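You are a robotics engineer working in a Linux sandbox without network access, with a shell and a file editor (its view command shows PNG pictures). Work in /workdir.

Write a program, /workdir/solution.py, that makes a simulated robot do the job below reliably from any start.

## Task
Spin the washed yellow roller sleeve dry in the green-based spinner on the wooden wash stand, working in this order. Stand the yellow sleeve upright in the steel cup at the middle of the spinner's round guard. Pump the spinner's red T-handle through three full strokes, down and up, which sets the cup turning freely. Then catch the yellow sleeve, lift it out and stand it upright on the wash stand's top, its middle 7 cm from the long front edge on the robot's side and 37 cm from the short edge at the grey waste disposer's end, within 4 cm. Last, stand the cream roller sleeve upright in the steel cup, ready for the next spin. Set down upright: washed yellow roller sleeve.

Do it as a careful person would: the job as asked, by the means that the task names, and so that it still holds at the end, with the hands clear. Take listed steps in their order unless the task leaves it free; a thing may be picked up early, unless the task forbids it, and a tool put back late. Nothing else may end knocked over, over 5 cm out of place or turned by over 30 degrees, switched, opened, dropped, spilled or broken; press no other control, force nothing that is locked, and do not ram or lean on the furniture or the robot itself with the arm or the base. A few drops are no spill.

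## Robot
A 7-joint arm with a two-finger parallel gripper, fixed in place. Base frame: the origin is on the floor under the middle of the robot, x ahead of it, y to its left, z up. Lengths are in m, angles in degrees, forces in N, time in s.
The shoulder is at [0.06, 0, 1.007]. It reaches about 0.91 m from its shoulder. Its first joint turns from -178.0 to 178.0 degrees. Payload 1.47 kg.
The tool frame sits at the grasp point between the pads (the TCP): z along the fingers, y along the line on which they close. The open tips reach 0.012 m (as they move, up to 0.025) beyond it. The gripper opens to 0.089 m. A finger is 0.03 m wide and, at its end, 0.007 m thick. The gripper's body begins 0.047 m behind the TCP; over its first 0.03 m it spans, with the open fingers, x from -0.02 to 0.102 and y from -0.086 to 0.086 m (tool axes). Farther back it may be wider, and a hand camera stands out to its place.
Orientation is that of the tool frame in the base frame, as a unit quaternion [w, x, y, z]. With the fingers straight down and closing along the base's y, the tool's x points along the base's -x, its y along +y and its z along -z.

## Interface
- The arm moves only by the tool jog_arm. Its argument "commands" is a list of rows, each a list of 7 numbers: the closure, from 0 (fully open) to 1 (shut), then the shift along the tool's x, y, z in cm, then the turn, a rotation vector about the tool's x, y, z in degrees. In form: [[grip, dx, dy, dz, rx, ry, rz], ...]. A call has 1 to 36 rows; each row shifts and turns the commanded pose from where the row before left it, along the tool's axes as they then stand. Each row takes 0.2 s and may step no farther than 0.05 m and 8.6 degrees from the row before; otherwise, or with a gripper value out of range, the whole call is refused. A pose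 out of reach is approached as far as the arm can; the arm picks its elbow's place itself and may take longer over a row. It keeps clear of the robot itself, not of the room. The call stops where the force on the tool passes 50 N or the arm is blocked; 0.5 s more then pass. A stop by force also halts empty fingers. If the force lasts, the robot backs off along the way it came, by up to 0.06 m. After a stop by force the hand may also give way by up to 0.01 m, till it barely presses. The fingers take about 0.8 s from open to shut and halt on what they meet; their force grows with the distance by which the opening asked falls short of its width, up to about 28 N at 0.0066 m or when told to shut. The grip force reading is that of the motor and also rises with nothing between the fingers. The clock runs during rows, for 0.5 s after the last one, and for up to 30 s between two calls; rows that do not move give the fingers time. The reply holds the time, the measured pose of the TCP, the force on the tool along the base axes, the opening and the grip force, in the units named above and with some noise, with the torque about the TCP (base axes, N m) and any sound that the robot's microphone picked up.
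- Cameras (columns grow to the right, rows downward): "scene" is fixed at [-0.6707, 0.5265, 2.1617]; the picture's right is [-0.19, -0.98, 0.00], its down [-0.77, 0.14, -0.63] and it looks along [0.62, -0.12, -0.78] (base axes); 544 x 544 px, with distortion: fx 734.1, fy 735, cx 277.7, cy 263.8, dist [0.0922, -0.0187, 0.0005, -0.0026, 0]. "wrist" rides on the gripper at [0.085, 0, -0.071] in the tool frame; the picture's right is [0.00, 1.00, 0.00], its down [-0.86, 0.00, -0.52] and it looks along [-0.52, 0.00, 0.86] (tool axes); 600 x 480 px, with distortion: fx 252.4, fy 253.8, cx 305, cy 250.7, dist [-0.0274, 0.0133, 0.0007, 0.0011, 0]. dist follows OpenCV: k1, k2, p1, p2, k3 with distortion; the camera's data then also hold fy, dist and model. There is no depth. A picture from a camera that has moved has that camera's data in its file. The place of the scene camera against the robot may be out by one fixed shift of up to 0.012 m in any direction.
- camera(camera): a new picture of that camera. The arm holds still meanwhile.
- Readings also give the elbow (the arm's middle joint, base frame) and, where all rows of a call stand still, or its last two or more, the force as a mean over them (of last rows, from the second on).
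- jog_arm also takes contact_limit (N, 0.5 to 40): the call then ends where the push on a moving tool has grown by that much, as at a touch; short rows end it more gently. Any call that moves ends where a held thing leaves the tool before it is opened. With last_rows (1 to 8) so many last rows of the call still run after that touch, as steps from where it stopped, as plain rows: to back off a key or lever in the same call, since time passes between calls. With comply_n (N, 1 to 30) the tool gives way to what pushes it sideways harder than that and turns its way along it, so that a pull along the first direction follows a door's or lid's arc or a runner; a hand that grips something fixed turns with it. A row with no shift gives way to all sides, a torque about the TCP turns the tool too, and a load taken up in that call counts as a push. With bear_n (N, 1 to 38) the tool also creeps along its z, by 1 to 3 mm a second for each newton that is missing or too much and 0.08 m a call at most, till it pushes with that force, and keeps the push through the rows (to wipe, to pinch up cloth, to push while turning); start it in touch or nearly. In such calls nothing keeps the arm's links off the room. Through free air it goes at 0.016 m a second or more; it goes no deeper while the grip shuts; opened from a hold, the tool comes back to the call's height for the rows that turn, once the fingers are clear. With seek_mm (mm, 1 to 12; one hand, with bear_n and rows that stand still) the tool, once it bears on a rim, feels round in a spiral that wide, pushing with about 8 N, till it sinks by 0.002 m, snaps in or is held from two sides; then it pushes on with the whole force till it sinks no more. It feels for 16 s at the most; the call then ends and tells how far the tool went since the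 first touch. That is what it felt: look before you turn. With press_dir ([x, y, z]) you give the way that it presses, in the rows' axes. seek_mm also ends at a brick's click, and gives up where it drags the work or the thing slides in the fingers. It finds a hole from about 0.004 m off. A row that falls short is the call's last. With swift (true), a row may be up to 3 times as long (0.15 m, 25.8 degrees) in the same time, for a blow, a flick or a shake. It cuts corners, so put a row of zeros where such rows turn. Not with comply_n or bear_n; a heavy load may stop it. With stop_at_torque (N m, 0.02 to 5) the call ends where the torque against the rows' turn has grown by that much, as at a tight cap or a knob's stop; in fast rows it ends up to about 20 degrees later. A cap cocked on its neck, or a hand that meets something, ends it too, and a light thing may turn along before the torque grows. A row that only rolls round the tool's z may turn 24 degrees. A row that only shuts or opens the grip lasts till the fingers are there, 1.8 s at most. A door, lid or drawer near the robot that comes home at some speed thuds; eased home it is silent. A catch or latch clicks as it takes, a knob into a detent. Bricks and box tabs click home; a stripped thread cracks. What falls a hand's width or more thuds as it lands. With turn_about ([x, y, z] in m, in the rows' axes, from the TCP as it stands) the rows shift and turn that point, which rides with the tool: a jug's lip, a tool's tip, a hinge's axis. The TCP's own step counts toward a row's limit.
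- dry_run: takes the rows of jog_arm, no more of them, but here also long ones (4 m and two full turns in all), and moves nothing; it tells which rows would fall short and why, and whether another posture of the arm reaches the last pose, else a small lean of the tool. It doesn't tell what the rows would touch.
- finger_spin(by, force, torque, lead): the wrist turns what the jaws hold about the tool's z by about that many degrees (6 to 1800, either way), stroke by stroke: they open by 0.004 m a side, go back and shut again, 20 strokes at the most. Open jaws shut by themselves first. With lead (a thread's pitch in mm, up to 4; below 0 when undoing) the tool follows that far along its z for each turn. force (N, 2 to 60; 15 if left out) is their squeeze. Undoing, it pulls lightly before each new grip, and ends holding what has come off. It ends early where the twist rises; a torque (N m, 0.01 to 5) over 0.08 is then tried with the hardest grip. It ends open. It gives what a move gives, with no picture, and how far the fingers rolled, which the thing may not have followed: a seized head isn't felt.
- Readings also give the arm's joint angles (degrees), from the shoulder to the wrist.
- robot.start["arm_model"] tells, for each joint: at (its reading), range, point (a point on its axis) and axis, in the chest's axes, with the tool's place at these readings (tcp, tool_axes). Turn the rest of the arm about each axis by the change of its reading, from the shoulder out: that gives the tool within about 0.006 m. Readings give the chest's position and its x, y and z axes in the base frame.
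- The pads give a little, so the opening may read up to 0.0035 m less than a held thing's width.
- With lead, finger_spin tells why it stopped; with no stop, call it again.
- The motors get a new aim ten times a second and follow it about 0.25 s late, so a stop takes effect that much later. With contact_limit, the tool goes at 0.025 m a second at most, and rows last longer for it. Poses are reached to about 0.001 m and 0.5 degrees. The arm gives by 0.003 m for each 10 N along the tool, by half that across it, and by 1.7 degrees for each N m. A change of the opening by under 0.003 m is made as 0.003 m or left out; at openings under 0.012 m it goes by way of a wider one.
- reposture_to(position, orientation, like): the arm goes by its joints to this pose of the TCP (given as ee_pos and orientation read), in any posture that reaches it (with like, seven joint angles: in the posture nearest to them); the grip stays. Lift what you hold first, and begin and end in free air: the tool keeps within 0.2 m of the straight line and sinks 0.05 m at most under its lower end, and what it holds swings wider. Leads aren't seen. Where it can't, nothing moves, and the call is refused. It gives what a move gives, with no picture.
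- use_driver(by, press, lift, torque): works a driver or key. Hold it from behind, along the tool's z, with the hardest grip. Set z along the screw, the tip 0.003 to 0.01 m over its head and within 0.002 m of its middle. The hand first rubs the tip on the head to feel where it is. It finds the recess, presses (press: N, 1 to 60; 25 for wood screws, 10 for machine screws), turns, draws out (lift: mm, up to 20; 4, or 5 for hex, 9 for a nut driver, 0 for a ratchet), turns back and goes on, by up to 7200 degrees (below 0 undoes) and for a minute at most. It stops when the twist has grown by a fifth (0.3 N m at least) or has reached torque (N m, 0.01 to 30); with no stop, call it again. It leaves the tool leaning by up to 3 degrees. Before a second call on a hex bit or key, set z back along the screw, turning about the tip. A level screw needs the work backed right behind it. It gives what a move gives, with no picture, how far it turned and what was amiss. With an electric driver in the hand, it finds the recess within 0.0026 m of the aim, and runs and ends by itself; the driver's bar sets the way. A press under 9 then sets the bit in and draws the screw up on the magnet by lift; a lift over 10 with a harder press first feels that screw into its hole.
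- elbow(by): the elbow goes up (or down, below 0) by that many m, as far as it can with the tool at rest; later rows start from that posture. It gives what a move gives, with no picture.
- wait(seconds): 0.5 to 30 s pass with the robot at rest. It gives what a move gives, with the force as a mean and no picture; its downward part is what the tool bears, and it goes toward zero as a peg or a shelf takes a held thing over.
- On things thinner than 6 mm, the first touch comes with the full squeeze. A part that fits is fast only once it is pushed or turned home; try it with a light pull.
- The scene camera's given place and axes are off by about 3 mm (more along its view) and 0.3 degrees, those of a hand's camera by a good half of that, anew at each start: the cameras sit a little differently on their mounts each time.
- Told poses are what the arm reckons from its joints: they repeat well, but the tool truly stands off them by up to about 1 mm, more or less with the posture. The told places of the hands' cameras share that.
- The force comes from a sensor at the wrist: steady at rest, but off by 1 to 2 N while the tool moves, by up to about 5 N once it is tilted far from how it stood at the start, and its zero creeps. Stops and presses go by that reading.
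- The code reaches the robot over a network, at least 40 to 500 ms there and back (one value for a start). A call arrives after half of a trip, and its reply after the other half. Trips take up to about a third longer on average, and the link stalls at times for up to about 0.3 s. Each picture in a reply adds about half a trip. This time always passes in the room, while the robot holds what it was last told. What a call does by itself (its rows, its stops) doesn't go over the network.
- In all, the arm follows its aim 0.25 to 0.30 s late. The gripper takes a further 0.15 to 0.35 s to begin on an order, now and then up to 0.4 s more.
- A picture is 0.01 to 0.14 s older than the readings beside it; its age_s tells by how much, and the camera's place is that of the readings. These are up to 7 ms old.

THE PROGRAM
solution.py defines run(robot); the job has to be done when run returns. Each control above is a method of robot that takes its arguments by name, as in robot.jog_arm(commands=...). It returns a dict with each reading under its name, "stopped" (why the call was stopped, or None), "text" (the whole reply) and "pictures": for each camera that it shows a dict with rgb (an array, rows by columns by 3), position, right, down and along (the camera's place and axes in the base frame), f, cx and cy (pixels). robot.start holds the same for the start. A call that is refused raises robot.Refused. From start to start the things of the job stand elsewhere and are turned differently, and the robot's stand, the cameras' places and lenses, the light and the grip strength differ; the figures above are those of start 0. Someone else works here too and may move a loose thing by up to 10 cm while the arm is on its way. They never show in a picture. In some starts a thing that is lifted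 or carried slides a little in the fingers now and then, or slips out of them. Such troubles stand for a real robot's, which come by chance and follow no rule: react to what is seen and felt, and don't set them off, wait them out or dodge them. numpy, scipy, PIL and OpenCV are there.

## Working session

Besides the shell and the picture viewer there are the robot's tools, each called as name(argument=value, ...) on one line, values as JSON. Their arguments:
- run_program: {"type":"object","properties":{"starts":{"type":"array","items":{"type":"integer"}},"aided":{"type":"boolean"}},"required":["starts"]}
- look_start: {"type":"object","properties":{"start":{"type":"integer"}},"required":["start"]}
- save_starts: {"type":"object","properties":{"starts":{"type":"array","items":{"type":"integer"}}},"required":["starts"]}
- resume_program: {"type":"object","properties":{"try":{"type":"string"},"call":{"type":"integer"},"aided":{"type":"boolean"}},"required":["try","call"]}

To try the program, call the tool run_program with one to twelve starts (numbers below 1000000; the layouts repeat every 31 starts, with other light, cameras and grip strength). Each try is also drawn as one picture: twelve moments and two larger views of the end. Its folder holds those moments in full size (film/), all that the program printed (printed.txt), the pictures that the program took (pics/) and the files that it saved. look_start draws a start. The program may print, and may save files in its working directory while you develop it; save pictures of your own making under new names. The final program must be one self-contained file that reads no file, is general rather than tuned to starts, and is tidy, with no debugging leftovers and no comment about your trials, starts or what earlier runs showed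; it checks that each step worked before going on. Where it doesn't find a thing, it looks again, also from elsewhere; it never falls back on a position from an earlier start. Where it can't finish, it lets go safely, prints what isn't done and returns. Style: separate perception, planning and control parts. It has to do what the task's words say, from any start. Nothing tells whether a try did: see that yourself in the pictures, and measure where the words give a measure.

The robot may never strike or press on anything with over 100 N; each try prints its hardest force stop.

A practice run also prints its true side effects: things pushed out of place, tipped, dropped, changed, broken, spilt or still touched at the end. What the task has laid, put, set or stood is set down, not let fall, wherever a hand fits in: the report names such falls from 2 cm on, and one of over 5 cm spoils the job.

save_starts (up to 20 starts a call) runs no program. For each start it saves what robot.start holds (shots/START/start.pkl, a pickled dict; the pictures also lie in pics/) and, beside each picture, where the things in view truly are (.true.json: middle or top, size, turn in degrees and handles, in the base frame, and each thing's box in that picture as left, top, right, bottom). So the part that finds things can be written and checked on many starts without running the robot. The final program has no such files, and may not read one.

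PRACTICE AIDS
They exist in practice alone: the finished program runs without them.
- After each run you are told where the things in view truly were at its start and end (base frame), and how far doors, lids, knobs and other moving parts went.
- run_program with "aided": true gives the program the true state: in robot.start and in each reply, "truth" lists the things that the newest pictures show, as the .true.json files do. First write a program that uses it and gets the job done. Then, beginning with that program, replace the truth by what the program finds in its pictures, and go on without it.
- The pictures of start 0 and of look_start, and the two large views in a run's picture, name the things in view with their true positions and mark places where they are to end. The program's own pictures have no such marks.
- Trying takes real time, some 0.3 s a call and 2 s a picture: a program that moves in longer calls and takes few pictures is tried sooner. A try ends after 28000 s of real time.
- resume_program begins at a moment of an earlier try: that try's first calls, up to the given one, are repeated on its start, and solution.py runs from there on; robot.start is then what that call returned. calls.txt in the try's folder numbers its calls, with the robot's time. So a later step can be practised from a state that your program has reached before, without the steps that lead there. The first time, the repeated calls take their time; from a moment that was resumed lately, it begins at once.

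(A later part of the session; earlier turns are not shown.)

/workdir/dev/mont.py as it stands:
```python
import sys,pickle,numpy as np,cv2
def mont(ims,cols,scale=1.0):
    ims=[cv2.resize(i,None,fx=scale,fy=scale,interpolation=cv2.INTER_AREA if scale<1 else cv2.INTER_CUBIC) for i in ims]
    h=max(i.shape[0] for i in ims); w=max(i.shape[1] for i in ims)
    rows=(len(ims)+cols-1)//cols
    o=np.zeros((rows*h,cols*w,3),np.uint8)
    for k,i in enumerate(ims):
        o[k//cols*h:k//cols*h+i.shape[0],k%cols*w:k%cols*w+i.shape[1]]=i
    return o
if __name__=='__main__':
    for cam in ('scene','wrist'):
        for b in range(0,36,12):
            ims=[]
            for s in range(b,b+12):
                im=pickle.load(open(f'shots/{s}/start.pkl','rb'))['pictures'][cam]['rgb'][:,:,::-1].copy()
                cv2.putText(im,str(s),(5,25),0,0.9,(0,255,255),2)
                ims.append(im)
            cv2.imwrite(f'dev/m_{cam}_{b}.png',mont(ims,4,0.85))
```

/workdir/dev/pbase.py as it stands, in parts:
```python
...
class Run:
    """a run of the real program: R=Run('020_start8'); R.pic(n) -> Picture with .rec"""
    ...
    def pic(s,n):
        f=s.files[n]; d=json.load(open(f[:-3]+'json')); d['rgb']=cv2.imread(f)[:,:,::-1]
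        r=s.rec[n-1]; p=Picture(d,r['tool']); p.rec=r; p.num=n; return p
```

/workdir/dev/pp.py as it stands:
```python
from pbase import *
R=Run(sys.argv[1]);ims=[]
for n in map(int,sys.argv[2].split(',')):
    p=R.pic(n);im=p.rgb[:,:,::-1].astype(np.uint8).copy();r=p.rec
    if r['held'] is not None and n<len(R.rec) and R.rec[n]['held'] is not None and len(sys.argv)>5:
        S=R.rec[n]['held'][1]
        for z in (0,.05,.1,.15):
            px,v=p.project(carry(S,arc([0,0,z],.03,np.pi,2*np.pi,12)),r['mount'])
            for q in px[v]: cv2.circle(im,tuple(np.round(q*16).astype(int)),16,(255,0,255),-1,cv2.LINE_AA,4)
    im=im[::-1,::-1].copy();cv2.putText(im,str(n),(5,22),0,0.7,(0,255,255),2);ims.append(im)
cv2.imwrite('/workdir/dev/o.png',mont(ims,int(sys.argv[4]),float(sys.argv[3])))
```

run_program(starts=[124,136,146,14,96,15,126,127,128,129,130,131])

```text
start 124: the program ran to its end; ended at 249 s after 122 calls; force stops 0; side effects: none; picture: runs/021_start124/film.png
truly, at the start (base frame, m): washed roller sleeve middle [0.291, 0.31, 1.014], turned -45.0 degrees; roller spinner plunger middle [0.283, 0.509, 1.122], slid to -0.0 (shut 0.0, open 0.08); wash stand top top [0.368, 0.453, 0.9], turned -45.0 degrees; roller sleeve middle [0.192, 0.382, 1.014], turned 140.0 degrees; waste disposer reset button middle [0.47, 0.265, 1.162], slid to -0.0 (shut 0.0, open 0.003); waste disposer switch middle [0.492, 0.132, 0.94], turned to -7.0 degrees (shut -7.0, open 7.0); hex crank wrench middle [0.333, 0.225, 0.907], turned -45.0 degrees; waste disposer shaft middle [0.523, 0.269, 0.986], turned to 0.0 degrees (shut 0.0, open 360.0)
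truly, at the end (base frame, m): washed roller sleeve middle [0.305, 0.322, 1.014], turned -174.0 degrees; roller spinner cup top [0.177, 0.615, 0.952], turned -158.0 degrees; roller spinner plunger middle [0.283, 0.509, 1.122], slid to -0.0 (shut 0.0, open 0.08); wash stand top top [0.368, 0.453, 0.9], turned -45.0 degrees; roller sleeve middle [0.177, 0.617, 1.066], turned 135.0 degrees; water heater switch middle [0.263, 0.475, 1.415], turned to -7.0 degrees (shut -7.0, open 7.0); water heater thermostat middle [0.138, 0.59, 1.405], turned to 0.0 degrees (shut 0.0, open 160.0); waste disposer reset button middle [0.47, 0.265, 1.162], slid to -0.0 (shut 0.0, open 0.003)
truly, parts that move: roller spinner plunger slides from 0 (shut) to 80 (open) mm: -0 at the start, -0 to 80 on the way, -0 at the end; waste disposer reset button slides from 0 (shut) to 3 (open) mm: -0 at the start, -0 to -0 on the way, -0 at the end; waste disposer switch turns from -7 (shut) to 7 (open) degrees: -7 at the start, -7 to -7 on the way, -7 at the end; waste disposer shaft turns from 0 (shut) to 360 (open) degrees: 0 at the start, 0 to 0 on the way, 0 at the end; water heater switch turns from -7 (shut) to 7 (open) degrees: -7 at the start, -7 to -7 on the way, -7 at the end; water heater thermostat turns from 0 (shut) to 160 (open) degrees: 0 at the start, 0 to 0 on the way, 0 at the end; roller spinner spindle turns from 0 (shut) to 360 (open) degrees: 0 at the start, -0.5 to 7448.6 on the way, 7446.8 at the end; water heater inlet valve turns from 90 (shut) to 0 (open) degrees: 90 at the start, 90 to 90 on the way, 90 at the end
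Done: the yellow sleeve is spun and stands on the wash stand, the cream one stands in the cup.

start 136: the program ran to its end; ended at 234 s after 116 calls; force stops 0; side effects: none; picture: runs/021_start136/film.png
truly, at the start (base frame, m): washed roller sleeve middle [0.268, -0.247, 1.014], turned -174.0 degrees; roller spinner cup top [0.544, -0.177, 0.952], turned -135.0 degrees; roller spinner plunger middle [0.438, -0.283, 1.122], slid to -0.0 (shut 0.0, open 0.08); wash stand top top [0.382, -0.368, 0.9], turned -135.0 degrees; roller sleeve middle [0.36, -0.166, 1.014], turned -136.0 degrees; water heater thermostat middle [0.52, -0.138, 1.405], turned to 0.0 degrees (shut 0.0, open 160.0); water heater switch middle [0.404, -0.263, 1.415], turned to -7.0 degrees (shut -7.0, open 7.0); roller spinner spindle middle [0.544, -0.177, 0.97], turned to 0.0 degrees (shut 0.0, open 360.0)
truly, at the end (base frame, m): washed roller sleeve middle [0.28, -0.301, 1.014], turned -164.0 degrees; roller spinner plunger middle [0.438, -0.283, 1.122], slid to -0.0 (shut 0.0, open 0.08); wash stand top top [0.382, -0.368, 0.9], turned -135.0 degrees; roller sleeve middle [0.546, -0.175, 1.066], turned -125.0 degrees; water heater switch middle [0.404, -0.263, 1.415], turned to -7.0 degrees (shut -7.0, open 7.0); water heater thermostat middle [0.52, -0.138, 1.405], turned to 0.0 degrees (shut 0.0, open 160.0); waste disposer reset button middle [0.194, -0.47, 1.162], slid to -0.0 (shut 0.0, open 0.003); water heater inlet valve middle [0.653, -0.291, 1.23], turned to 90.0 degrees (shut 90.0, open 0.0)
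truly, parts that move: roller spinner plunger slides from 0 (shut) to 80 (open) mm: -0 at the start, -0 to 80 on the way, -0 at the end; water heater thermostat turns from 0 (shut) to 160 (open) degrees: 0 at the start, 0 to 0 on the way, 0 at the end; water heater switch turns from -7 (shut) to 7 (open) degrees: -7 at the start, -7 to -7 on the way, -7 at the end; roller spinner spindle turns from 0 (shut) to 360 (open) degrees: 0 at the start, 0 to 7209.3 on the way, 7206.6 at the end; waste disposer reset button slides from 0 (shut) to 3 (open) mm: -0 at the start, -0 to -0 on the way, -0 at the end; water heater inlet valve turns from 90 (shut) to 0 (open) degrees: 90 at the start, 90 to 90 on the way, 90 at the end; waste disposer shaft turns from 0 (shut) to 360 (open) degrees: 0 at the start, 0 to 0 on the way, 0 at the end; waste disposer switch turns from -7 (shut) to 7 (open) degrees: -7 at the start, -7 to -7 on the way, -7 at the end
Done: the yellow sleeve is spun and stands on the wash stand, the cream one stands in the cup.

start 146: the program ran to its end; ended at 243 s after 137 calls; force stops 0; side effects: none; picture: runs/021_start146/film.png
truly, at the start (base frame, m): washed roller sleeve middle [0.267, 0.371, 1.014], turned 65.0 degrees; roller spinner plunger middle [0.283, 0.509, 1.122], slid to -0.0 (shut 0.0, open 0.08); wash stand top top [0.368, 0.453, 0.9], turned -45.0 degrees; roller sleeve middle [0.173, 0.416, 1.014], turned 175.0 degrees; waste disposer reset button middle [0.47, 0.265, 1.162], slid to -0.0 (shut 0.0, open 0.003); waste disposer switch middle [0.492, 0.132, 0.94], turned to -7.0 degrees (shut -7.0, open 7.0); hex crank wrench middle [0.333, 0.225, 0.907], turned -45.0 degrees; waste disposer shaft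 middle [0.523, 0.269, 0.986], turned to 0.0 degrees (shut 0.0, open 360.0)
truly, at the end (base frame, m): washed roller sleeve middle [0.296, 0.338, 1.014], turned 64.0 degrees; roller spinner plunger middle [0.283, 0.509, 1.122], slid to -0.0 (shut 0.0, open 0.08); wash stand top top [0.368, 0.453, 0.9], turned -45.0 degrees; roller sleeve middle [0.176, 0.616, 1.066], turned -136.0 degrees; water heater switch middle [0.263, 0.475, 1.415], turned to -7.0 degrees (shut -7.0, open 7.0); water heater thermostat middle [0.138, 0.59, 1.405], turned to 0.0 degrees (shut 0.0, open 160.0); waste disposer reset button middle [0.47, 0.265, 1.162], slid to -0.0 (shut 0.0, open 0.003); water heater inlet valve middle [0.291, 0.724, 1.23], turned to 90.0 degrees (shut 90.0, open 0.0)
truly, parts that move: roller spinner plunger slides from 0 (shut) to 80 (open) mm: -0 at the start, -0 to 80 on the way, -0 at the end; waste disposer reset button slides from 0 (shut) to 3 (open) mm: -0 at the start, -0 to -0 on the way, -0 at the end; waste disposer switch turns from -7 (shut) to 7 (open) degrees: -7 at the start, -7 to -7 on the way, -7 at the end; waste disposer shaft turns from 0 (shut) to 360 (open) degrees: 0 at the start, 0 to 0 on the way, 0 at the end; water heater switch turns from -7 (shut) to 7 (open) degrees: -7 at the start, -7 to -7 on the way, -7 at the end; water heater thermostat turns from 0 (shut) to 160 (open) degrees: 0 at the start, 0 to 0 on the way, 0 at the end; water heater inlet valve turns from 90 (shut) to 0 (open) degrees: 90 at the start, 90 to 90 on the way, 90 at the end; roller spinner spindle turns from 0 (shut) to 360 (open) degrees: 0 at the start, -0.6 to 7520.7 on the way, 7520.2 at the end
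Trying again: the arm has no clear way.
Done: the yellow sleeve is spun and stands on the wash stand, the cream one stands in the cup.

start 14: the program ran to its end; ended at 35 s after 16 calls; force stops 0; side effects: none; picture: runs/021_start14/film.png
truly, at the start (base frame, m): washed roller sleeve middle [0.27, -0.457, 1.014], turned 38.0 degrees; roller spinner cup top [0.544, -0.389, 0.952], turned -135.0 degrees; roller spinner plunger middle [0.438, -0.495, 1.122], slid to -0.0 (shut 0.0, open 0.08); wash stand top top [0.382, -0.58, 0.9], turned -135.0 degrees; roller sleeve middle [0.424, -0.305, 1.014], turned -85.0 degrees
truly, at the end (base frame, m): washed roller sleeve middle [0.27, -0.457, 1.014], turned 38.0 degrees; roller spinner plunger middle [0.438, -0.495, 1.122], slid to -0.0 (shut 0.0, open 0.08); wash stand top top [0.382, -0.58, 0.9], turned -135.0 degrees; roller sleeve middle [0.424, -0.305, 1.014], turned -85.0 degrees
truly, parts that move: roller spinner plunger slides from 0 (shut) to 80 (open) mm: -0 at the start, -0 to -0 on the way, -0 at the end
Stopped, as the spinner was not found. Not done: finding the spinner and the sleeves; standing the yellow sleeve in the cup; pumping three strokes; standing the yellow sleeve on the wash stand; standing the cream sleeve in the cup; checking that the yellow sleeve is still in its place.

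start 96: the program ran to its end; ended at 31 s after 16 calls; force stops 0; side effects: none; picture: runs/021_start96/film.png
truly, at the start (base frame, m): washed roller sleeve middle [0.258, 0.425, 1.014], turned 154.0 degrees; roller spinner plunger middle [0.283, 0.58, 1.122], slid to -0.0 (shut 0.0, open 0.08); wash stand top top [0.368, 0.523, 0.9], turned -45.0 degrees; roller sleeve middle [0.074, 0.59, 1.014], turned -133.0 degrees; waste disposer reset button middle [0.47, 0.336, 1.162], slid to -0.0 (shut 0.0, open 0.003); waste disposer switch middle [0.492, 0.203, 0.94], turned to -7.0 degrees (shut -7.0, open 7.0); hex crank wrench middle [0.333, 0.296, 0.907], turned -45.0 degrees; waste disposer shaft middle [0.523, 0.339, 0.986], turned to 0.0 degrees (shut 0.0, open 360.0)
truly, at the end (base frame, m): washed roller sleeve middle [0.258, 0.425, 1.014], turned 154.0 degrees; roller spinner plunger middle [0.283, 0.58, 1.122], slid to -0.0 (shut 0.0, open 0.08); wash stand top top [0.368, 0.523, 0.9], turned -45.0 degrees; roller sleeve middle [0.074, 0.59, 1.014], turned -133.0 degrees; waste disposer switch middle [0.492, 0.203, 0.94], turned to -7.0 degrees (shut -7.0, open 7.0); hex crank wrench middle [0.333, 0.296, 0.907], turned -45.0 degrees
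truly, parts that move: roller spinner plunger slides from 0 (shut) to 80 (open) mm: -0 at the start, -0 to -0 on the way, -0 at the end; waste disposer reset button slides from 0 (shut) to 3 (open) mm: -0 at the start, -0 to -0 on the way, -0 at the end; waste disposer switch turns from -7 (shut) to 7 (open) degrees: -7 at the start, -7 to -7 on the way, -7 at the end; waste disposer shaft turns from 0 (shut) to 360 (open) degrees: 0 at the start, 0 to 0 on the way, 0 at the end
Stopped, as the spinner was not found. Not done: finding the spinner and the sleeves; standing the yellow sleeve in the cup; pumping three strokes; standing the yellow sleeve on the wash stand; standing the cream sleeve in the cup; checking that the yellow sleeve is still in its place.

start 15: the program ran to its end; ended at 255 s after 134 calls; force stops 0; side effects: none; picture: runs/021_start15/film.png
truly, at the start (base frame, m): washed roller sleeve middle [0.521, 0.026, 1.014], turned 134.0 degrees; roller spinner plunger middle [0.66, 0.06, 1.122], slid to -0.0 (shut 0.0, open 0.08); wash stand top top [0.68, -0.04, 0.9], turned -90.0 degrees; roller sleeve middle [0.506, 0.224, 1.014], turned 92.0 degrees; water heater switch middle [0.622, 0.05, 1.415], turned to -7.0 degrees (shut -7.0, open 7.0); waste disposer reset button middle [0.62, -0.245, 1.162], slid to -0.0 (shut 0.0, open 0.003); water heater thermostat middle [0.615, 0.22, 1.405], turned to 0.0 degrees (shut 0.0, open 160.0)
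truly, at the end (base frame, m): washed roller sleeve middle [0.548, -0.07, 1.014], turned -56.0 degrees; roller spinner plunger middle [0.66, 0.06, 1.122], slid to -0.0 (shut 0.0, open 0.08); wash stand top top [0.68, -0.04, 0.9], turned -90.0 degrees; roller sleeve middle [0.659, 0.211, 1.066], turned 111.0 degrees; water heater switch middle [0.622, 0.05, 1.415], turned to -7.0 degrees (shut -7.0, open 7.0); water heater thermostat middle [0.615, 0.22, 1.405], turned to 0.0 degrees (shut 0.0, open 160.0)
truly, parts that move: roller spinner plunger slides from 0 (shut) to 80 (open) mm: -0 at the start, -0 to 80 on the way, -0 at the end; water heater switch turns from -7 (shut) to 7 (open) degrees: -7 at the start, -7 to -7 on the way, -7 at the end; waste disposer reset button slides from 0 (shut) to 3 (open) mm: -0 at the start, -0 to -0 on the way, -0 at the end; water heater thermostat turns from 0 (shut) to 160 (open) degrees: 0 at the start, 0 to 0 on the way, 0 at the end; roller spinner spindle turns from 0 (shut) to 360 (open) degrees: 0 at the start, 0 to 7402.6 on the way, 7402.6 at the end; water heater inlet valve turns from 90 (shut) to 0 (open) degrees: 90 at the start, 90 to 90 on the way, 90 at the end; waste disposer shaft turns from 0 (shut) to 360 (open) degrees: 0 at the start, 0 to 0 on the way, 0 at the end; waste disposer switch turns from -7 (shut) to 7 (open) degrees: -7 at the start, -7 to -7 on the way, -7 at the end
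Trying again: the arm has no clear way.
Done: the yellow sleeve is spun and stands on the wash stand, the cream one stands in the cup.

start 126: the program ran to its end; ended at 241 s after 133 calls; force stops 0; side effects: none; picture: runs/021_start126/film.png
truly, at the start (base frame, m): washed roller sleeve middle [0.474, 0.035, 1.014], turned 60.0 degrees; roller spinner cup top [0.389, 0.332, 0.952], turned -45.0 degrees; roller spinner plunger middle [0.495, 0.226, 1.122], slid to -0.0 (shut 0.0, open 0.08); wash stand top top [0.58, 0.17, 0.9], turned -45.0 degrees; roller sleeve middle [0.262, 0.242, 1.014], turned 57.0 degrees; water heater switch middle [0.475, 0.192, 1.415], turned to -7.0 degrees (shut -7.0, open 7.0); water heater thermostat middle [0.35, 0.307, 1.405], turned to 0.0 degrees (shut 0.0, open 160.0); waste disposer reset button middle [0.682, -0.018, 1.162], slid to -0.0 (shut 0.0, open 0.003)
truly, at the end (base frame, m): washed roller sleeve middle [0.51, 0.057, 1.014], turned -137.0 degrees; roller spinner plunger middle [0.495, 0.226, 1.122], slid to -0.0 (shut 0.0, open 0.08); wash stand top top [0.58, 0.17, 0.9], turned -45.0 degrees; roller sleeve middle [0.388, 0.335, 1.066], turned -142.0 degrees; water heater switch middle [0.475, 0.192, 1.415], turned to -7.0 degrees (shut -7.0, open 7.0); water heater thermostat middle [0.35, 0.307, 1.405], turned to 0.0 degrees (shut 0.0, open 160.0); water heater inlet valve middle [0.503, 0.441, 1.23], turned to 90.0 degrees (shut 90.0, open 0.0); waste disposer reset button middle [0.682, -0.018, 1.162], slid to -0.0 (shut 0.0, open 0.003)
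truly, parts that move: roller spinner plunger slides from 0 (shut) to 80 (open) mm: -0 at the start, -0 to 80 on the way, -0 at the end; water heater switch turns from -7 (shut) to 7 (open) degrees: -7 at the start, -7 to -7 on the way, -7 at the end; water heater thermostat turns from 0 (shut) to 160 (open) degrees: 0 at the start, 0 to 0 on the way, 0 at the end; waste disposer reset button slides from 0 (shut) to 3 (open) mm: -0 at the start, -0 to -0 on the way, -0 at the end; water heater inlet valve turns from 90 (shut) to 0 (open) degrees: 90 at the start, 90 to 90 on the way, 90 at the end; roller spinner spindle turns from 0 (shut) to 360 (open) degrees: 0 at the start, 0 to 6994.3 on the way, 6845.2 at the end; waste disposer shaft turns from 0 (shut) to 360 (open) degrees: 0 at the start, 0 to 0 on the way, 0 at the end; waste disposer switch turns from -7 (shut) to 7 (open) degrees: -7 at the start, -7 to -7 on the way, -7 at the end
Trying again: the cream sleeve is not where it was seen.
Done: the yellow sleeve is spun and stands on the wash stand, the cream one stands in the cup.

start 127: the program ran to its end; ended at 220 s after 122 calls; force stops 0; side effects: none; picture: runs/021_start127/film.png
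truly, at the start (base frame, m): washed roller sleeve middle [0.258, 0.425, 1.014], turned 154.0 degrees; roller spinner cup top [0.177, 0.686, 0.952], turned -45.0 degrees; roller spinner plunger middle [0.283, 0.58, 1.122], slid to -0.0 (shut 0.0, open 0.08); wash stand top top [0.368, 0.523, 0.9], turned -45.0 degrees; roller sleeve middle [0.074, 0.59, 1.014], turned -133.0 degrees; waste disposer reset button middle [0.47, 0.336, 1.162], slid to -0.0 (shut 0.0, open 0.003); waste disposer switch middle [0.492, 0.203, 0.94], turned to -7.0 degrees (shut -7.0, open 7.0); hex crank wrench middle [0.333, 0.296, 0.907], turned -45.0 degrees; waste disposer shaft middle [0.523, 0.339, 0.986], turned to 0.0 degrees (shut 0.0, open 360.0)
truly, at the end (base frame, m): washed roller sleeve middle [0.298, 0.41, 1.014], turned 174.0 degrees; roller spinner plunger middle [0.283, 0.58, 1.122], slid to -0.0 (shut 0.0, open 0.08); wash stand top top [0.368, 0.523, 0.9], turned -45.0 degrees; roller sleeve middle [0.177, 0.686, 1.066], turned -141.0 degrees; water heater switch middle [0.263, 0.546, 1.415], turned to -7.0 degrees (shut -7.0, open 7.0); water heater thermostat middle [0.138, 0.661, 1.405], turned to 0.0 degrees (shut 0.0, open 160.0); waste disposer reset button middle [0.47, 0.336, 1.162], slid to -0.0 (shut 0.0, open 0.003)
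truly, parts that move: roller spinner plunger slides from 0 (shut) to 80 (open) mm: -0 at the start, -0 to 80 on the way, -0 at the end; waste disposer reset button slides from 0 (shut) to 3 (open) mm: -0 at the start, -0 to -0 on the way, -0 at the end; waste disposer switch turns from -7 (shut) to 7 (open) degrees: -7 at the start, -7 to -7 on the way, -7 at the end; waste disposer shaft turns from 0 (shut) to 360 (open) degrees: 0 at the start, 0 to 0 on the way, 0 at the end; water heater switch turns from -7 (shut) to 7 (open) degrees: -7 at the start, -7 to -7 on the way, -7 at the end; water heater thermostat turns from 0 (shut) to 160 (open) degrees: 0 at the start, 0 to 0 on the way, 0 at the end; roller spinner spindle turns from 0 (shut) to 360 (open) degrees: 0 at the start, -0.4 to 7497 on the way, 7497 at the end; water heater inlet valve turns from 90 (shut) to 0 (open) degrees: 90 at the start, 90 to 90 on the way, 90 at the end
Done: the yellow sleeve is spun and stands on the wash stand, the cream one stands in the cup.

start 128: the program ran to its end; ended at 257 s after 117 calls; force stops 0; side effects: none; picture: runs/021_start128/film.png
truly, at the start (base frame, m): washed roller sleeve middle [0.552, -0.218, 1.014], turned 0.0 degrees; roller spinner cup top [0.71, 0.06, 0.952], turned -90.0 degrees; roller spinner plunger middle [0.71, -0.09, 1.122], slid to -0.0 (shut 0.0, open 0.08); roller sleeve middle [0.569, -0.019, 1.014], turned -65.0 degrees; water heater thermostat middle [0.665, 0.07, 1.405], turned to 0.0 degrees (shut 0.0, open 160.0)
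truly, at the end (base frame, m): washed roller sleeve middle [0.595, -0.211, 1.014], turned -59.0 degrees; roller spinner plunger middle [0.71, -0.09, 1.122], slid to -0.0 (shut 0.0, open 0.08); wash stand top top [0.73, -0.19, 0.9], turned -90.0 degrees; roller sleeve middle [0.707, 0.058, 1.066], turned -30.0 degrees; water heater switch middle [0.671, -0.1, 1.415], turned to -7.0 degrees (shut -7.0, open 7.0); water heater thermostat middle [0.665, 0.07, 1.405], turned to 0.0 degrees (shut 0.0, open 160.0)
truly, parts that move: roller spinner plunger slides from 0 (shut) to 80 (open) mm: -0 at the start, -0 to 80 on the way, -0 at the end; water heater thermostat turns from 0 (shut) to 160 (open) degrees: 0 at the start, 0 to 0 on the way, 0 at the end; water heater switch turns from -7 (shut) to 7 (open) degrees: -7 at the start, -7 to -7 on the way, -7 at the end; water heater inlet valve turns from 90 (shut) to 0 (open) degrees: 90 at the start, 90 to 90 on the way, 90 at the end; roller spinner spindle turns from 0 (shut) to 360 (open) degrees: 0 at the start, -1 to 7904 on the way, 7904 at the end; waste disposer reset button slides from 0 (shut) to 3 (open) mm: -0 at the start, -0 to -0 on the way, -0 at the end; waste disposer shaft turns from 0 (shut) to 360 (open) degrees: 0 at the start, 0 to 0 on the way, 0 at the end; waste disposer switch turns from -7 (shut) to 7 (open) degrees: -7 at the start, -7 to -7 on the way, -7 at the end
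Trying again: the cream sleeve is not where it was seen.
Done: the yellow sleeve is spun and stands on the wash stand, the cream one stands in the cup.

start 129: the program ran to its end; ended at 187 s after 107 calls; force stops 0; side effects: none; picture: runs/021_start129/film.png
truly, at the start (base frame, m): washed roller sleeve middle [0.325, 0.298, 1.014], turned 99.0 degrees; roller spinner plunger middle [0.354, 0.438, 1.122], slid to -0.0 (shut 0.0, open 0.08); wash stand top top [0.438, 0.382, 0.9], turned -45.0 degrees; roller sleeve middle [0.094, 0.482, 1.014], turned -21.0 degrees; water heater switch middle [0.333, 0.404, 1.415], turned to -7.0 degrees (shut -7.0, open 7.0); water heater thermostat middle [0.208, 0.52, 1.405], turned to 0.0 degrees (shut 0.0, open 160.0); waste disposer reset button middle [0.541, 0.194, 1.162], slid to -0.0 (shut 0.0, open 0.003)
truly, at the end (base frame, m): washed roller sleeve middle [0.371, 0.269, 1.014], turned -31.0 degrees; roller spinner cup top [0.247, 0.544, 0.952], turned -161.0 degrees; roller spinner plunger middle [0.354, 0.438, 1.122], slid to -0.0 (shut 0.0, open 0.08); wash stand top top [0.438, 0.382, 0.9], turned -45.0 degrees; roller sleeve middle [0.248, 0.545, 1.066], turned -37.0 degrees; water heater switch middle [0.333, 0.404, 1.415], turned to -7.0 degrees (shut -7.0, open 7.0); water heater thermostat middle [0.208, 0.52, 1.405], turned to 0.0 degrees (shut 0.0, open 160.0)
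truly, parts that move: roller spinner plunger slides from 0 (shut) to 80 (open) mm: -0 at the start, -0 to 80 on the way, -0 at the end; water heater switch turns from -7 (shut) to 7 (open) degrees: -7 at the start, -7 to -7 on the way, -7 at the end; water heater thermostat turns from 0 (shut) to 160 (open) degrees: 0 at the start, 0 to 0 on the way, 0 at the end; waste disposer reset button slides from 0 (shut) to 3 (open) mm: -0 at the start, -0 to -0 on the way, -0 at the end; water heater inlet valve turns from 90 (shut) to 0 (open) degrees: 90 at the start, 90 to 90 on the way, 90 at the end; roller spinner spindle turns from 0 (shut) to 360 (open) degrees: 0 at the start, 0 to 7084.4 on the way, 7083.9 at the end; waste disposer shaft turns from 0 (shut) to 360 (open) degrees: 0 at the start, 0 to 0 on the way, 0 at the end; waste disposer switch turns from -7 (shut) to 7 (open) degrees: -7 at the start, -7 to -7 on the way, -7 at the end
Done: the yellow sleeve is spun and stands on the wash stand, the cream one stands in the cup.

start 130: the program ran to its end; ended at 227 s after 130 calls; force stops 0; side effects: none; picture: runs/021_start130/film.png
truly, at the start (base frame, m): washed roller sleeve middle [0.355, 0.291, 1.014], turned 74.0 degrees; roller spinner cup top [0.318, 0.544, 0.952], turned -45.0 degrees; roller spinner plunger middle [0.424, 0.438, 1.122], slid to -0.0 (shut 0.0, open 0.08); wash stand top top [0.509, 0.382, 0.9], turned -45.0 degrees; roller sleeve middle [0.248, 0.388, 1.014], turned -41.0 degrees; waste disposer reset button middle [0.612, 0.194, 1.162], slid to -0.0 (shut 0.0, open 0.003); hex crank wrench middle [0.475, 0.155, 0.907], turned -45.0 degrees; waste disposer switch middle [0.634, 0.061,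 0.94], turned to -7.0 degrees (shut -7.0, open 7.0)
truly, at the end (base frame, m): washed roller sleeve middle [0.438, 0.269, 1.014], turned -148.0 degrees; roller spinner plunger middle [0.424, 0.438, 1.122], slid to -0.0 (shut 0.0, open 0.08); wash stand top top [0.509, 0.382, 0.9], turned -45.0 degrees; roller sleeve middle [0.317, 0.544, 1.066], turned -53.0 degrees; water heater switch middle [0.404, 0.404, 1.415], turned to -7.0 degrees (shut -7.0, open 7.0); water heater thermostat middle [0.279, 0.52, 1.405], turned to 0.0 degrees (shut 0.0, open 160.0); waste disposer reset button middle [0.612, 0.194, 1.162], slid to -0.0 (shut 0.0, open 0.003)
truly, parts that move: roller spinner plunger slides from 0 (shut) to 80 (open) mm: -0 at the start, -0 to 80 on the way, -0 at the end; waste disposer reset button slides from 0 (shut) to 3 (open) mm: -0 at the start, -0 to -0 on the way, -0 at the end; waste disposer switch turns from -7 (shut) to 7 (open) degrees: -7 at the start, -7 to -7 on the way, -7 at the end; water heater switch turns from -7 (shut) to 7 (open) degrees: -7 at the start, -7 to -7 on the way, -7 at the end; water heater thermostat turns from 0 (shut) to 160 (open) degrees: 0 at the start, 0 to 0 on the way, 0 at the end; waste disposer shaft turns from 0 (shut) to 360 (open) degrees: 0 at the start, 0 to 0 on the way, 0 at the end; roller spinner spindle turns from 0 (shut) to 360 (open) degrees: 0 at the start, 0 to 7426.9 on the way, 7423.5 at the end; water heater inlet valve turns from 90 (shut) to 0 (open) degrees: 90 at the start, 90 to 90 on the way, 90 at the end
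Done: the yellow sleeve is spun and stands on the wash stand, the cream one stands in the cup.

start 131: the program ran to its end; ended at 213 s after 115 calls; force stops 0; side effects: none; picture: runs/021_start131/film.png
truly, at the start (base frame, m): washed roller sleeve middle [0.289, 0.399, 1.014], turned -105.0 degrees; roller spinner plunger middle [0.19, 0.51, 1.122], slid to -0.0 (shut 0.0, open 0.08); wash stand top top [0.29, 0.53, 0.9], turned 0.0 degrees; roller sleeve middle [0.131, 0.373, 1.014], turned 0.0 degrees; water heater switch middle [0.2, 0.471, 1.415], turned to -7.0 degrees (shut -7.0, open 7.0); water heater thermostat middle [0.03, 0.465, 1.405], turned to 0.0 degrees (shut 0.0, open 160.0)
truly, at the end (base frame, m): washed roller sleeve middle [0.32, 0.398, 1.014], turned 127.0 degrees; roller spinner plunger middle [0.19, 0.51, 1.122], slid to -0.0 (shut 0.0, open 0.08); wash stand top top [0.29, 0.53, 0.9], turned 0.0 degrees; roller sleeve middle [0.04, 0.509, 1.066], turned -22.0 degrees; water heater switch middle [0.2, 0.471, 1.415], turned to -7.0 degrees (shut -7.0, open 7.0); water heater thermostat middle [0.03, 0.465, 1.405], turned to 0.0 degrees (shut 0.0, open 160.0)
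truly, parts that move: roller spinner plunger slides from 0 (shut) to 80 (open) mm: -0 at the start, -0 to 80 on the way, -0 at the end; water heater switch turns from -7 (shut) to 7 (open) degrees: -7 at the start, -7 to -7 on the way, -7 at the end; water heater thermostat turns from 0 (shut) to 160 (open) degrees: 0 at the start, 0 to 0 on the way, 0 at the end; waste disposer reset button slides from 0 (shut) to 3 (open) mm: -0 at the start, -0 to -0 on the way, -0 at the end; roller spinner spindle turns from 0 (shut) to 360 (open) degrees: 0 at the start, 0 to 7446.5 on the way, 7446.5 at the end; water heater inlet valve turns from 90 (shut) to 0 (open) degrees: 90 at the start, 90 to 90 on the way, 90 at the end; waste disposer shaft turns from 0 (shut) to 360 (open) degrees: 0 at the start, 0 to 0 on the way, 0 at the end; waste disposer switch turns from -7 (shut) to 7 (open) degrees: -7 at the start, -7 to -7 on the way, -7 at the end
Done: the yellow sleeve is spun and stands on the wash stand, the cream one stands in the cup.
```

```bash
cd /workdir
for s in 14 96; do cat runs/021_start$s/log.txt | cut -c1-170; done; ls -l --time-style=full-iso runs/021_start*/{solution.py,log.txt} | awk '{print $7,$9}' | cut -c1-8,19- | paste - -
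```

```text
   0.0 c0   > find_spinner
   0.0 c0     = find_stand [ 0.6143 -0.3893  0.952 ] yaw -133.9 q 0.71
   0.0 c0     > face 1.0260
   5.3 c3     = find_stand [ 0.6146 -0.3893  0.952 ] yaw -133.9 q 0.68
   5.3 c3     = fit_stand False [[19  0], [4 0]] cup(base) [ 0.6146 -0.3893  0.952 ] yaw -133.94 (0.1s)
   5.3 c3     > face 2.9460
  11.4 c6     = find_stand [ 0.6129 -0.3881  0.952 ] yaw -133.6 q 0.68
  11.4 c6     = fit_stand False [[27  0], [4 0]] cup(base) [ 0.6129 -0.3881  0.952 ] yaw -133.64 (0.1s)
  11.4 c6     > face -0.9010
  20.6 c9     = find_stand [ 0.6155 -0.3895  0.952 ] yaw -134.1 q 0.68
  20.6 c9     = fit_stand False [[29  0], [0 0]] cup(base) [ 0.6155 -0.3895  0.952 ] yaw -134.11 (0.2s)
  20.6 c9     > face 1.0300
  27.9 c12    = find_stand [ 0.5891 -0.3636  0.952 ] yaw -129.4 q 0.68
  27.9 c12    = fit_stand False [[33  0], [31  0]] cup(base) [ 0.5891 -0.3636  0.952 ] yaw -129.36 (0.3s)
  27.9 c12    > face 0.9157
  31.9 c15    = find_stand [ 0.5857 -0.3604  0.952 ] yaw -128.8 q 0.68
  31.9 c15    = fit_stand False [[50  0], [47  0]] cup(base) [ 0.5857 -0.3604  0.952 ] yaw -128.78 (0.4s)
  31.9 c15  ! find_spinner Unfinished('the spinner was not found')
  31.9 c15  > let_go
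  35.3 c16  cpu 6
   0.0 c0   > find_spinner
   0.0 c0     = find_stand [0.1472 0.6716 0.952 ] yaw -33.2 q 0.47
   0.0 c0     > face 2.3410
   8.6 c3     = find_stand [0.1963 0.7052 0.952 ] yaw -53.0 q 0.54
   8.6 c3     = fit_stand False [[16  0], [6 0]] cup(base) [0.1963 0.7052 0.952 ] yaw -53.04 (0.1s)
   8.6 c3     > face 4.5506
  13.4 c6     = find_stand [0.196 0.705 0.952] yaw -53.1 q 0.54
  13.4 c6     = fit_stand False [[16  0], [2 0]] cup(base) [0.196 0.705 0.952] yaw -53.07 (0.1s)
  13.4 c6     > face 0.7123
  20.6 c9     = find_stand [0.2091 0.7138 0.952 ] yaw -59.0 q 0.55
  20.6 c9     = fit_stand False [[8 0], [1 0]] cup(base) [0.2091 0.7138 0.952 ] yaw -58.98 (0.2s)
  20.6 c9     > face 2.7247
  25.3 c12    = find_stand [0.2098 0.714  0.952 ] yaw -59.1 q 0.56
  25.3 c12    = fit_stand False [[9 0], [0 0]] cup(base) [0.2098 0.714  0.952 ] yaw -59.05 (0.3s)
  25.3 c12    > face 2.7248
  28.5 c15    = find_stand [0.2107 0.7133 0.952 ] yaw -59.1 q 0.58
  28.5 c15    = fit_stand False [[9 0], [0 0]] cup(base) [0.2107 0.7133 0.952 ] yaw -59.05 (0.3s)
  28.5 c15  ! find_spinner Unfinished('the spinner was not found')
  28.5 c15  > let_go
  31.2 c16  cpu 6
02:27:56 runs/021_start124/log.txt	02:12:02 runs/021_start124/solution.py
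02:28:13 runs/021_start126/log.txt	02:12:02 runs/021_start126/solution.py
02:28:34 runs/021_start127/log.txt	02:14:48 runs/021_start127/solution.py
02:30:46 runs/021_start128/log.txt	02:14:46 runs/021_start128/solution.py
02:26:50 runs/021_start129/log.txt	02:14:37 runs/021_start129/solution.py
02:28:03 runs/021_start130/log.txt	02:13:10 runs/021_start130/solution.py
02:28:20 runs/021_start131/log.txt	02:13:16 runs/021_start131/solution.py
02:29:49 runs/021_start136/log.txt	02:14:54 runs/021_start136/solution.py
02:15:24 runs/021_start14/log.txt	02:13:13 runs/021_start14/solution.py
02:28:42 runs/021_start146/log.txt	02:11:59 runs/021_start146/solution.py
02:30:19 runs/021_start15/log.txt	02:13:19 runs/021_start15/solution.py
02:13:48 runs/021_start96/log.txt	02:11:59 runs/021_start96/solution.py
```

```bash
cd /workdir/dev; python - <<'EOF'
import cv2,glob
from mont import mont
ims=[]
for s in (14,96):
    fs=sorted(glob.glob(f'../runs/021_start{s}/pics/*.png'))
    for f in fs:
        im=cv2.resize(cv2.imread(f),(400,320));cv2.putText(im,f'{s} '+f.split('/')[-1][:-4],(5,22),0,.6,(0,255,255),2);ims.append(im)
    ims+= [ims[-1]*0]*(8-len(fs))
cv2.imwrite('o.png',mont(ims,4))
EOF
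```

```text
(no output)
```

View /workdir/dev/o.png

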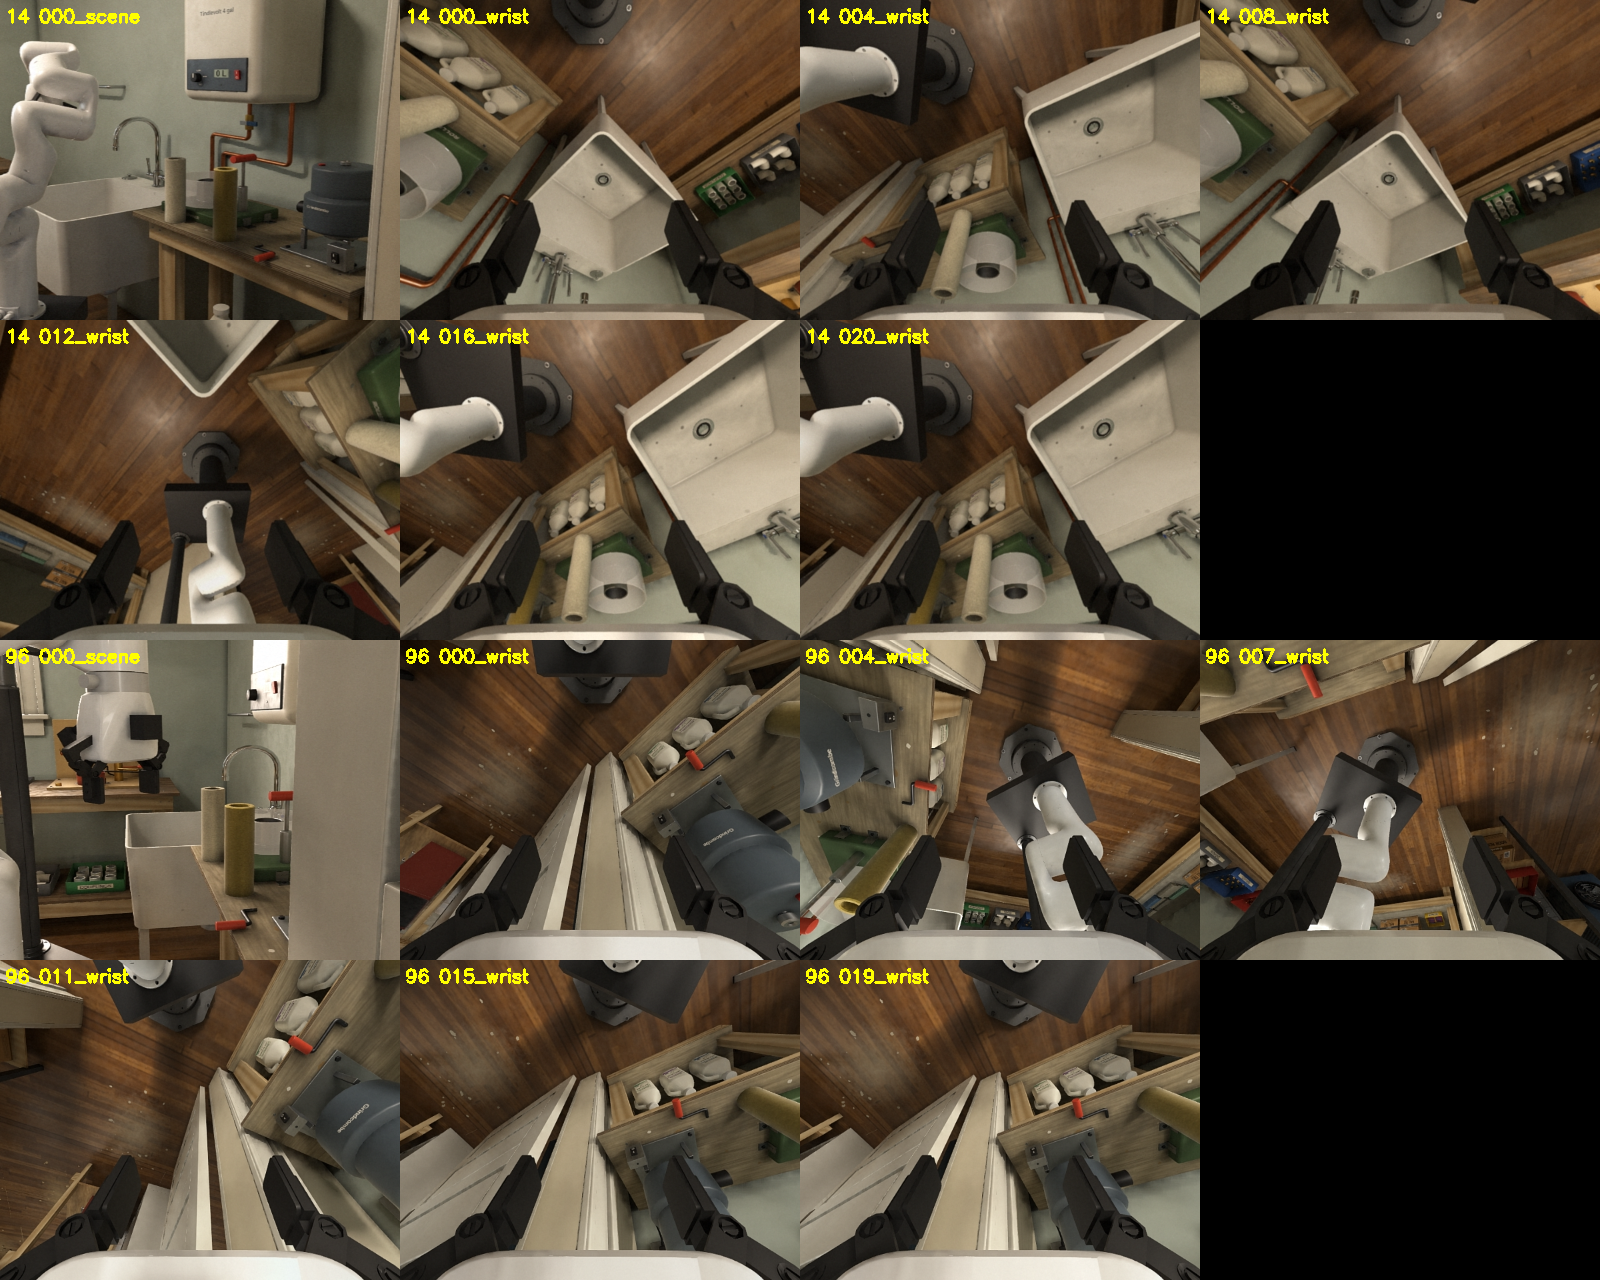

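```bash
cd /workdir/runs; cat > ../dev/lg.sh <<'EOF'
#!/bin/sh
# lg.sh RUNPREFIX: the noteworthy lines of the logs
for d in /workdir/runs/$1*; do echo "== $(basename $d): $(grep -c 'jog 8 stop: row' $d/log.txt) missed probes; $(grep 'fit_stand' $d/log.txt | grep -c False) failed fits; plans $(grep '= plan' $d/log.txt | sed 's/.*plan \[\([0-9]*\), \([0-9.]*\),.*/\2/' | sort -n | head -2 | tr '\n' ' ') minshare $(grep 'fit_sleeve' $d/log.txt | sed 's/.*share //' | sort -n | head -2 | tr '\n' ' ') search $(grep 'search_sleeve' $d/log.txt | sed 's/.*, \([0-9.]*\)\] .*/\1/' | sort -n | head -2| tr '\n' ' ') ncc $(grep '= follow' $d/log.txt | sed 's/.*ncc \([0-9.]*\).*/\1/' | sort -n | head -1) sq $(grep '= follow' $d/log.txt | sed 's/.*sq \([0-9.]*\).*/\1/' | sort -n | sed -n '1p;$p' | tr '\n' ' ') slide $(grep '= follow' $d/log.txt | sed 's/.*slide \([-0-9.]*\).*/\1/' | sort -n | head -1) Fmax $(grep ' jog ' $d/log.txt | sed 's/.*F \[.* \([-0-9.]*\) *\] z.*/\1/' | sort -n | tail -1)"; grep -E ' ! |False|Traceback|heard' $d/log.txt | grep -v 'thud' | cut -c1-170; done
EOF
chmod +x ../dev/lg.sh; ../dev/lg.sh 021_start1[2-9]; ../dev/lg.sh 021_start15
```

```text
== 021_start14: 0 missed probes; 5 failed fits; plans  minshare  search  ncc  sq  slide  Fmax 
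   5.3 c3     = fit_stand False [[19  0], [4 0]] cup(base) [ 0.6146 -0.3893  0.952 ] yaw -133.94 (0.1s)
  11.4 c6     = fit_stand False [[27  0], [4 0]] cup(base) [ 0.6129 -0.3881  0.952 ] yaw -133.64 (0.1s)
  20.6 c9     = fit_stand False [[29  0], [0 0]] cup(base) [ 0.6155 -0.3895  0.952 ] yaw -134.11 (0.2s)
  27.9 c12    = fit_stand False [[33  0], [31  0]] cup(base) [ 0.5891 -0.3636  0.952 ] yaw -129.36 (0.3s)
  31.9 c15    = fit_stand False [[50  0], [47  0]] cup(base) [ 0.5857 -0.3604  0.952 ] yaw -128.78 (0.4s)
  31.9 c15  ! find_spinner Unfinished('the spinner was not found')
== 021_start146: 0 missed probes; 1 failed fits; plans 0.8234 0.9046  minshare 0.76 0.91  search 0.8118 0.8136  ncc 0.82 sq 2.0 4.5  slide -0.1 Fmax 23.7
   7.7 c3     = fit_stand False [[11  0], [2 0]] cup(base) [0.1867 0.6195 0.952 ] yaw -45.88 (0.1s)
  37.1 c16    ! plan NoWay('the arm has no clear way')
== 021_start15: 4 missed probes; 0 failed fits; plans 0.8514 0.9168  minshare 0.92 0.98  search 0.6545 0.8514  ncc 0.51 sq 2.9 5.2  slide -4.6 Fmax 21.6
 241.1 c132   ! plan NoWay('the arm has no clear way')
```

```bash
cd /workdir/runs; ../dev/lg.sh 021_start12; ../dev/lg.sh 021_start13; tail -22 021_start15/log.txt | cut -c1-150; for s in 126 128; do grep -B8 -A12 "! sight" 021_start$s/log.txt | grep -v "view\|plan" | cut -c1-150; done
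```

```text
== 021_start124: 0 missed probes; 1 failed fits; plans 0.7535 0.7850  minshare 0.93 0.94  search 0.8814 0.8983  ncc 0.69 sq 3.1 6.1  slide -0.4 Fmax 20.1
   8.6 c3     = fit_stand False [[24  0], [8 0]] cup(base) [0.191  0.6171 0.952 ] yaw -45.36 (0.1s)
== 021_start126: 1 missed probes; 0 failed fits; plans 0.4181 0.6726  minshare 0.03 0.88  search 0.7091 0.7412  ncc 0.78 sq 2.8 6.4  slide -4.4 Fmax 33.7
 235.8 c130       ! sight_sleeve Setback('the cream sleeve is not where it was seen')
 235.8 c130     ! grip Setback('the cream sleeve is not where it was seen')
 235.8 c130   ! transfer Setback('the cream sleeve is not where it was seen')
== 021_start127: 0 missed probes; 1 failed fits; plans 0.9210 0.9317  minshare 0.76 0.88  search 0.8471 0.8471  ncc 0.40 sq 2.8 5.5  slide -6.6 Fmax 31.3
   8.6 c3     = fit_stand False [[13  0], [4 0]] cup(base) [0.1805 0.6931 0.952 ] yaw -45.66 (0.1s)
== 021_start128: 0 missed probes; 0 failed fits; plans 0.4006 0.8411  minshare 0.00 0.64  search 0.7455 0.8305  ncc 0.60 sq 4.2 5.6  slide -0.2 Fmax 22.6
 248.2 c114       ! sight_sleeve Setback('the cream sleeve is not where it was seen')
 248.2 c114     ! grip Setback('the cream sleeve is not where it was seen')
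 248.2 c114   ! transfer Setback('the cream sleeve is not where it was seen')
== 021_start129: 0 missed probes; 0 failed fits; plans 0.8736 0.9590  minshare 0.75 0.91  search 0.8706 0.8983  ncc 0.75 sq 2.8 4.7  slide -2.0 Fmax 28.2
== 021_start130: 2 missed probes; 1 failed fits; plans 0.8421 0.9359  minshare 0.88 0.95  search 0.6000 0.8941  ncc 0.62 sq 4.0 6.4  slide -0.5 Fmax 25.3
   5.0 c3     = fit_stand False [[0 0], [0 0]] cup(base) [0.3265 0.547  0.952 ] yaw -45.39 (0.1s)
 129.7 c73      = search_sleeve cream pic22 False [0.3950, 0.3033, 0.6000] None (0.4s)
== 021_start131: 0 missed probes; 0 failed fits; plans 0.9839 0.9853  minshare 0.89 0.92  search 0.7966 0.8471  ncc 0.72 sq 2.4 3.8  slide -0.1 Fmax 25.1
== 021_start136: 0 missed probes; 1 failed fits; plans 0.5814 0.8413  minshare 0.95 0.95  search 0.8353 0.8941  ncc 0.80 sq 2.4 5.8  slide -1.0 Fmax 23.5
   4.9 c3     = fit_stand False [[37  6], [37  6]] cup(base) [ 0.548  -0.1847  0.952 ] yaw -135.52 (0.1s)
 218.1 c120     > set_down P[-0.25  -0.02   0.952]
 218.1 c120       > feel_for_cup P[-0.25  -0.02   0.952]
 220.4 c122           jog 8 stop: row 7: touch F [ 1.3  0.9 -0.1] z 1.2202 []
 223.5 c124         = follow pic43 ncc 0.76 slide -2.7 tilt 0.4 dfoot 1.6 gap 0.0404 sq 3.1 (0.5s)
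 226.6 c127           jog 8 stop:  F [ 1.5  0.4 -1.2] z 1.2114 []
 228.9 c127       > lower 0.9520
 228.9 c128           jog 18 stop: row 17: touch F [ 1.7  0.1 -0.1] z 1.1509 []
 232.9 c128       = lower True foot [-0.2502 -0.0219  0.952 ] (0.0s)
 232.9 c128     > release P[-0.2695 -0.1421  1.1789]
 237.8 c130   > look_over
 237.8 c130     > view arr(7, 3) [0.3500, 0.6000]
 237.8 c130       = plan [1, 1.0000, 1.5691] vias [0] (0.3s)
 241.1 c132     = search_sleeve yellow pic44 True [0.4087, 0.2076, 0.9176] [ 0.0291 -0.1321  0.9   ] (0.2s)
 241.1 c132     = search_sleeve cream pic44 True [0.3535, 0.3455, 0.6545] [-0.2969  0.1272  0.9   ] (0.3s)
 241.1 c132   ! plan NoWay('the arm has no clear way')
 241.1 c132   > look_over
 241.1 c132     > view arr(7, 3) [0.3500, 0.6000]
 241.1 c132       = plan [1, 1.0000, 0.4429] vias [0] (0.3s)
 254.8 c134     = search_sleeve yellow pic45 True [0.4458, 0.1350, 0.9882] [ 0.0289 -0.1316  0.9   ] (0.2s)
 254.8 c134     = search_sleeve cream pic45 True [0.3746, 0.2800, 0.9661] [-0.2514 -0.0203  0.952 ] (0.3s)
 254.8 c134 > put yellow [ 0.03 -0.13  0.9 ]
 254.8 c134 cpu 38
 214.2 c126     = search_sleeve yellow pic43 True [0.4335, 0.1878, 0.9294] [ 0.0293 -0.1292  0.9   ] (0.2s)
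 214.2 c126     = search_sleeve cream pic43 True [0.3405, 0.3256, 0.7091] [-0.3176  0.1059  0.9   ] (0.2s)
 214.2 c126   > transfer cream [P[-0.0347 -0.2204  1.2595], P[-0.2374 -0.1219  1.1512]]
 235.8 c129     > grip cream P[-0.3516  0.0195  1.1791]
 235.8 c130           fit_sleeve cream pic44 shift [ 0.005 -0.001] share 0.03
 235.8 c130       ! sight_sleeve Setback('the cream sleeve is not where it was seen')
 235.8 c130     ! grip Setback('the cream sleeve is not where it was seen')
 235.8 c130   ! transfer Setback('the cream sleeve is not where it was seen')
 235.8 c130   > look_over
 241.1 c133     = search_sleeve yellow pic45 True [0.4826, 0.1026, 0.9176] [ 0.0299 -0.1299  0.9   ] (0.2s)
 241.1 c133     = search_sleeve cream pic45 True [0.3762, 0.3168, 0.9286] [-0.2506 -0.0208  0.952 ] (0.3s)
 241.1 c133 > put yellow [ 0.03 -0.13  0.9 ]
 241.1 c133 cpu 38
 232.5 c112     = search_sleeve yellow pic40 True [0.4067, 0.2396, 0.9647] [ 0.0224 -0.1338  0.9   ] (0.2s)
 232.5 c112     = search_sleeve cream pic40 True [0.4063, 0.3222, 0.7455] [-0.2601  0.116   0.9   ] (0.3s)
 232.5 c112   > transfer cream []
 248.2 c113     > grip cream P[-0.2623  0.0199  1.1639]
 248.2 c114           fit_sleeve cream pic41 shift [-0.0013  0.0025] share 0.00
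 248.2 c114       ! sight_sleeve Setback('the cream sleeve is not where it was seen')
 248.2 c114     ! grip Setback('the cream sleeve is not where it was seen')
 248.2 c114   ! transfer Setback('the cream sleeve is not where it was seen')
 248.2 c114   > look_over
 256.6 c117     = search_sleeve yellow pic42 True [0.4208, 0.1815, 0.9529] [ 0.0204 -0.1355  0.9   ] (0.2s)
 256.6 c117     = search_sleeve cream pic42 True [0.3526, 0.2404, 0.9661] [-0.2484 -0.0236  0.952 ] (0.3s)
 256.6 c117 > put yellow [ 0.03 -0.13  0.9 ]
 256.6 c117 cpu 36
```

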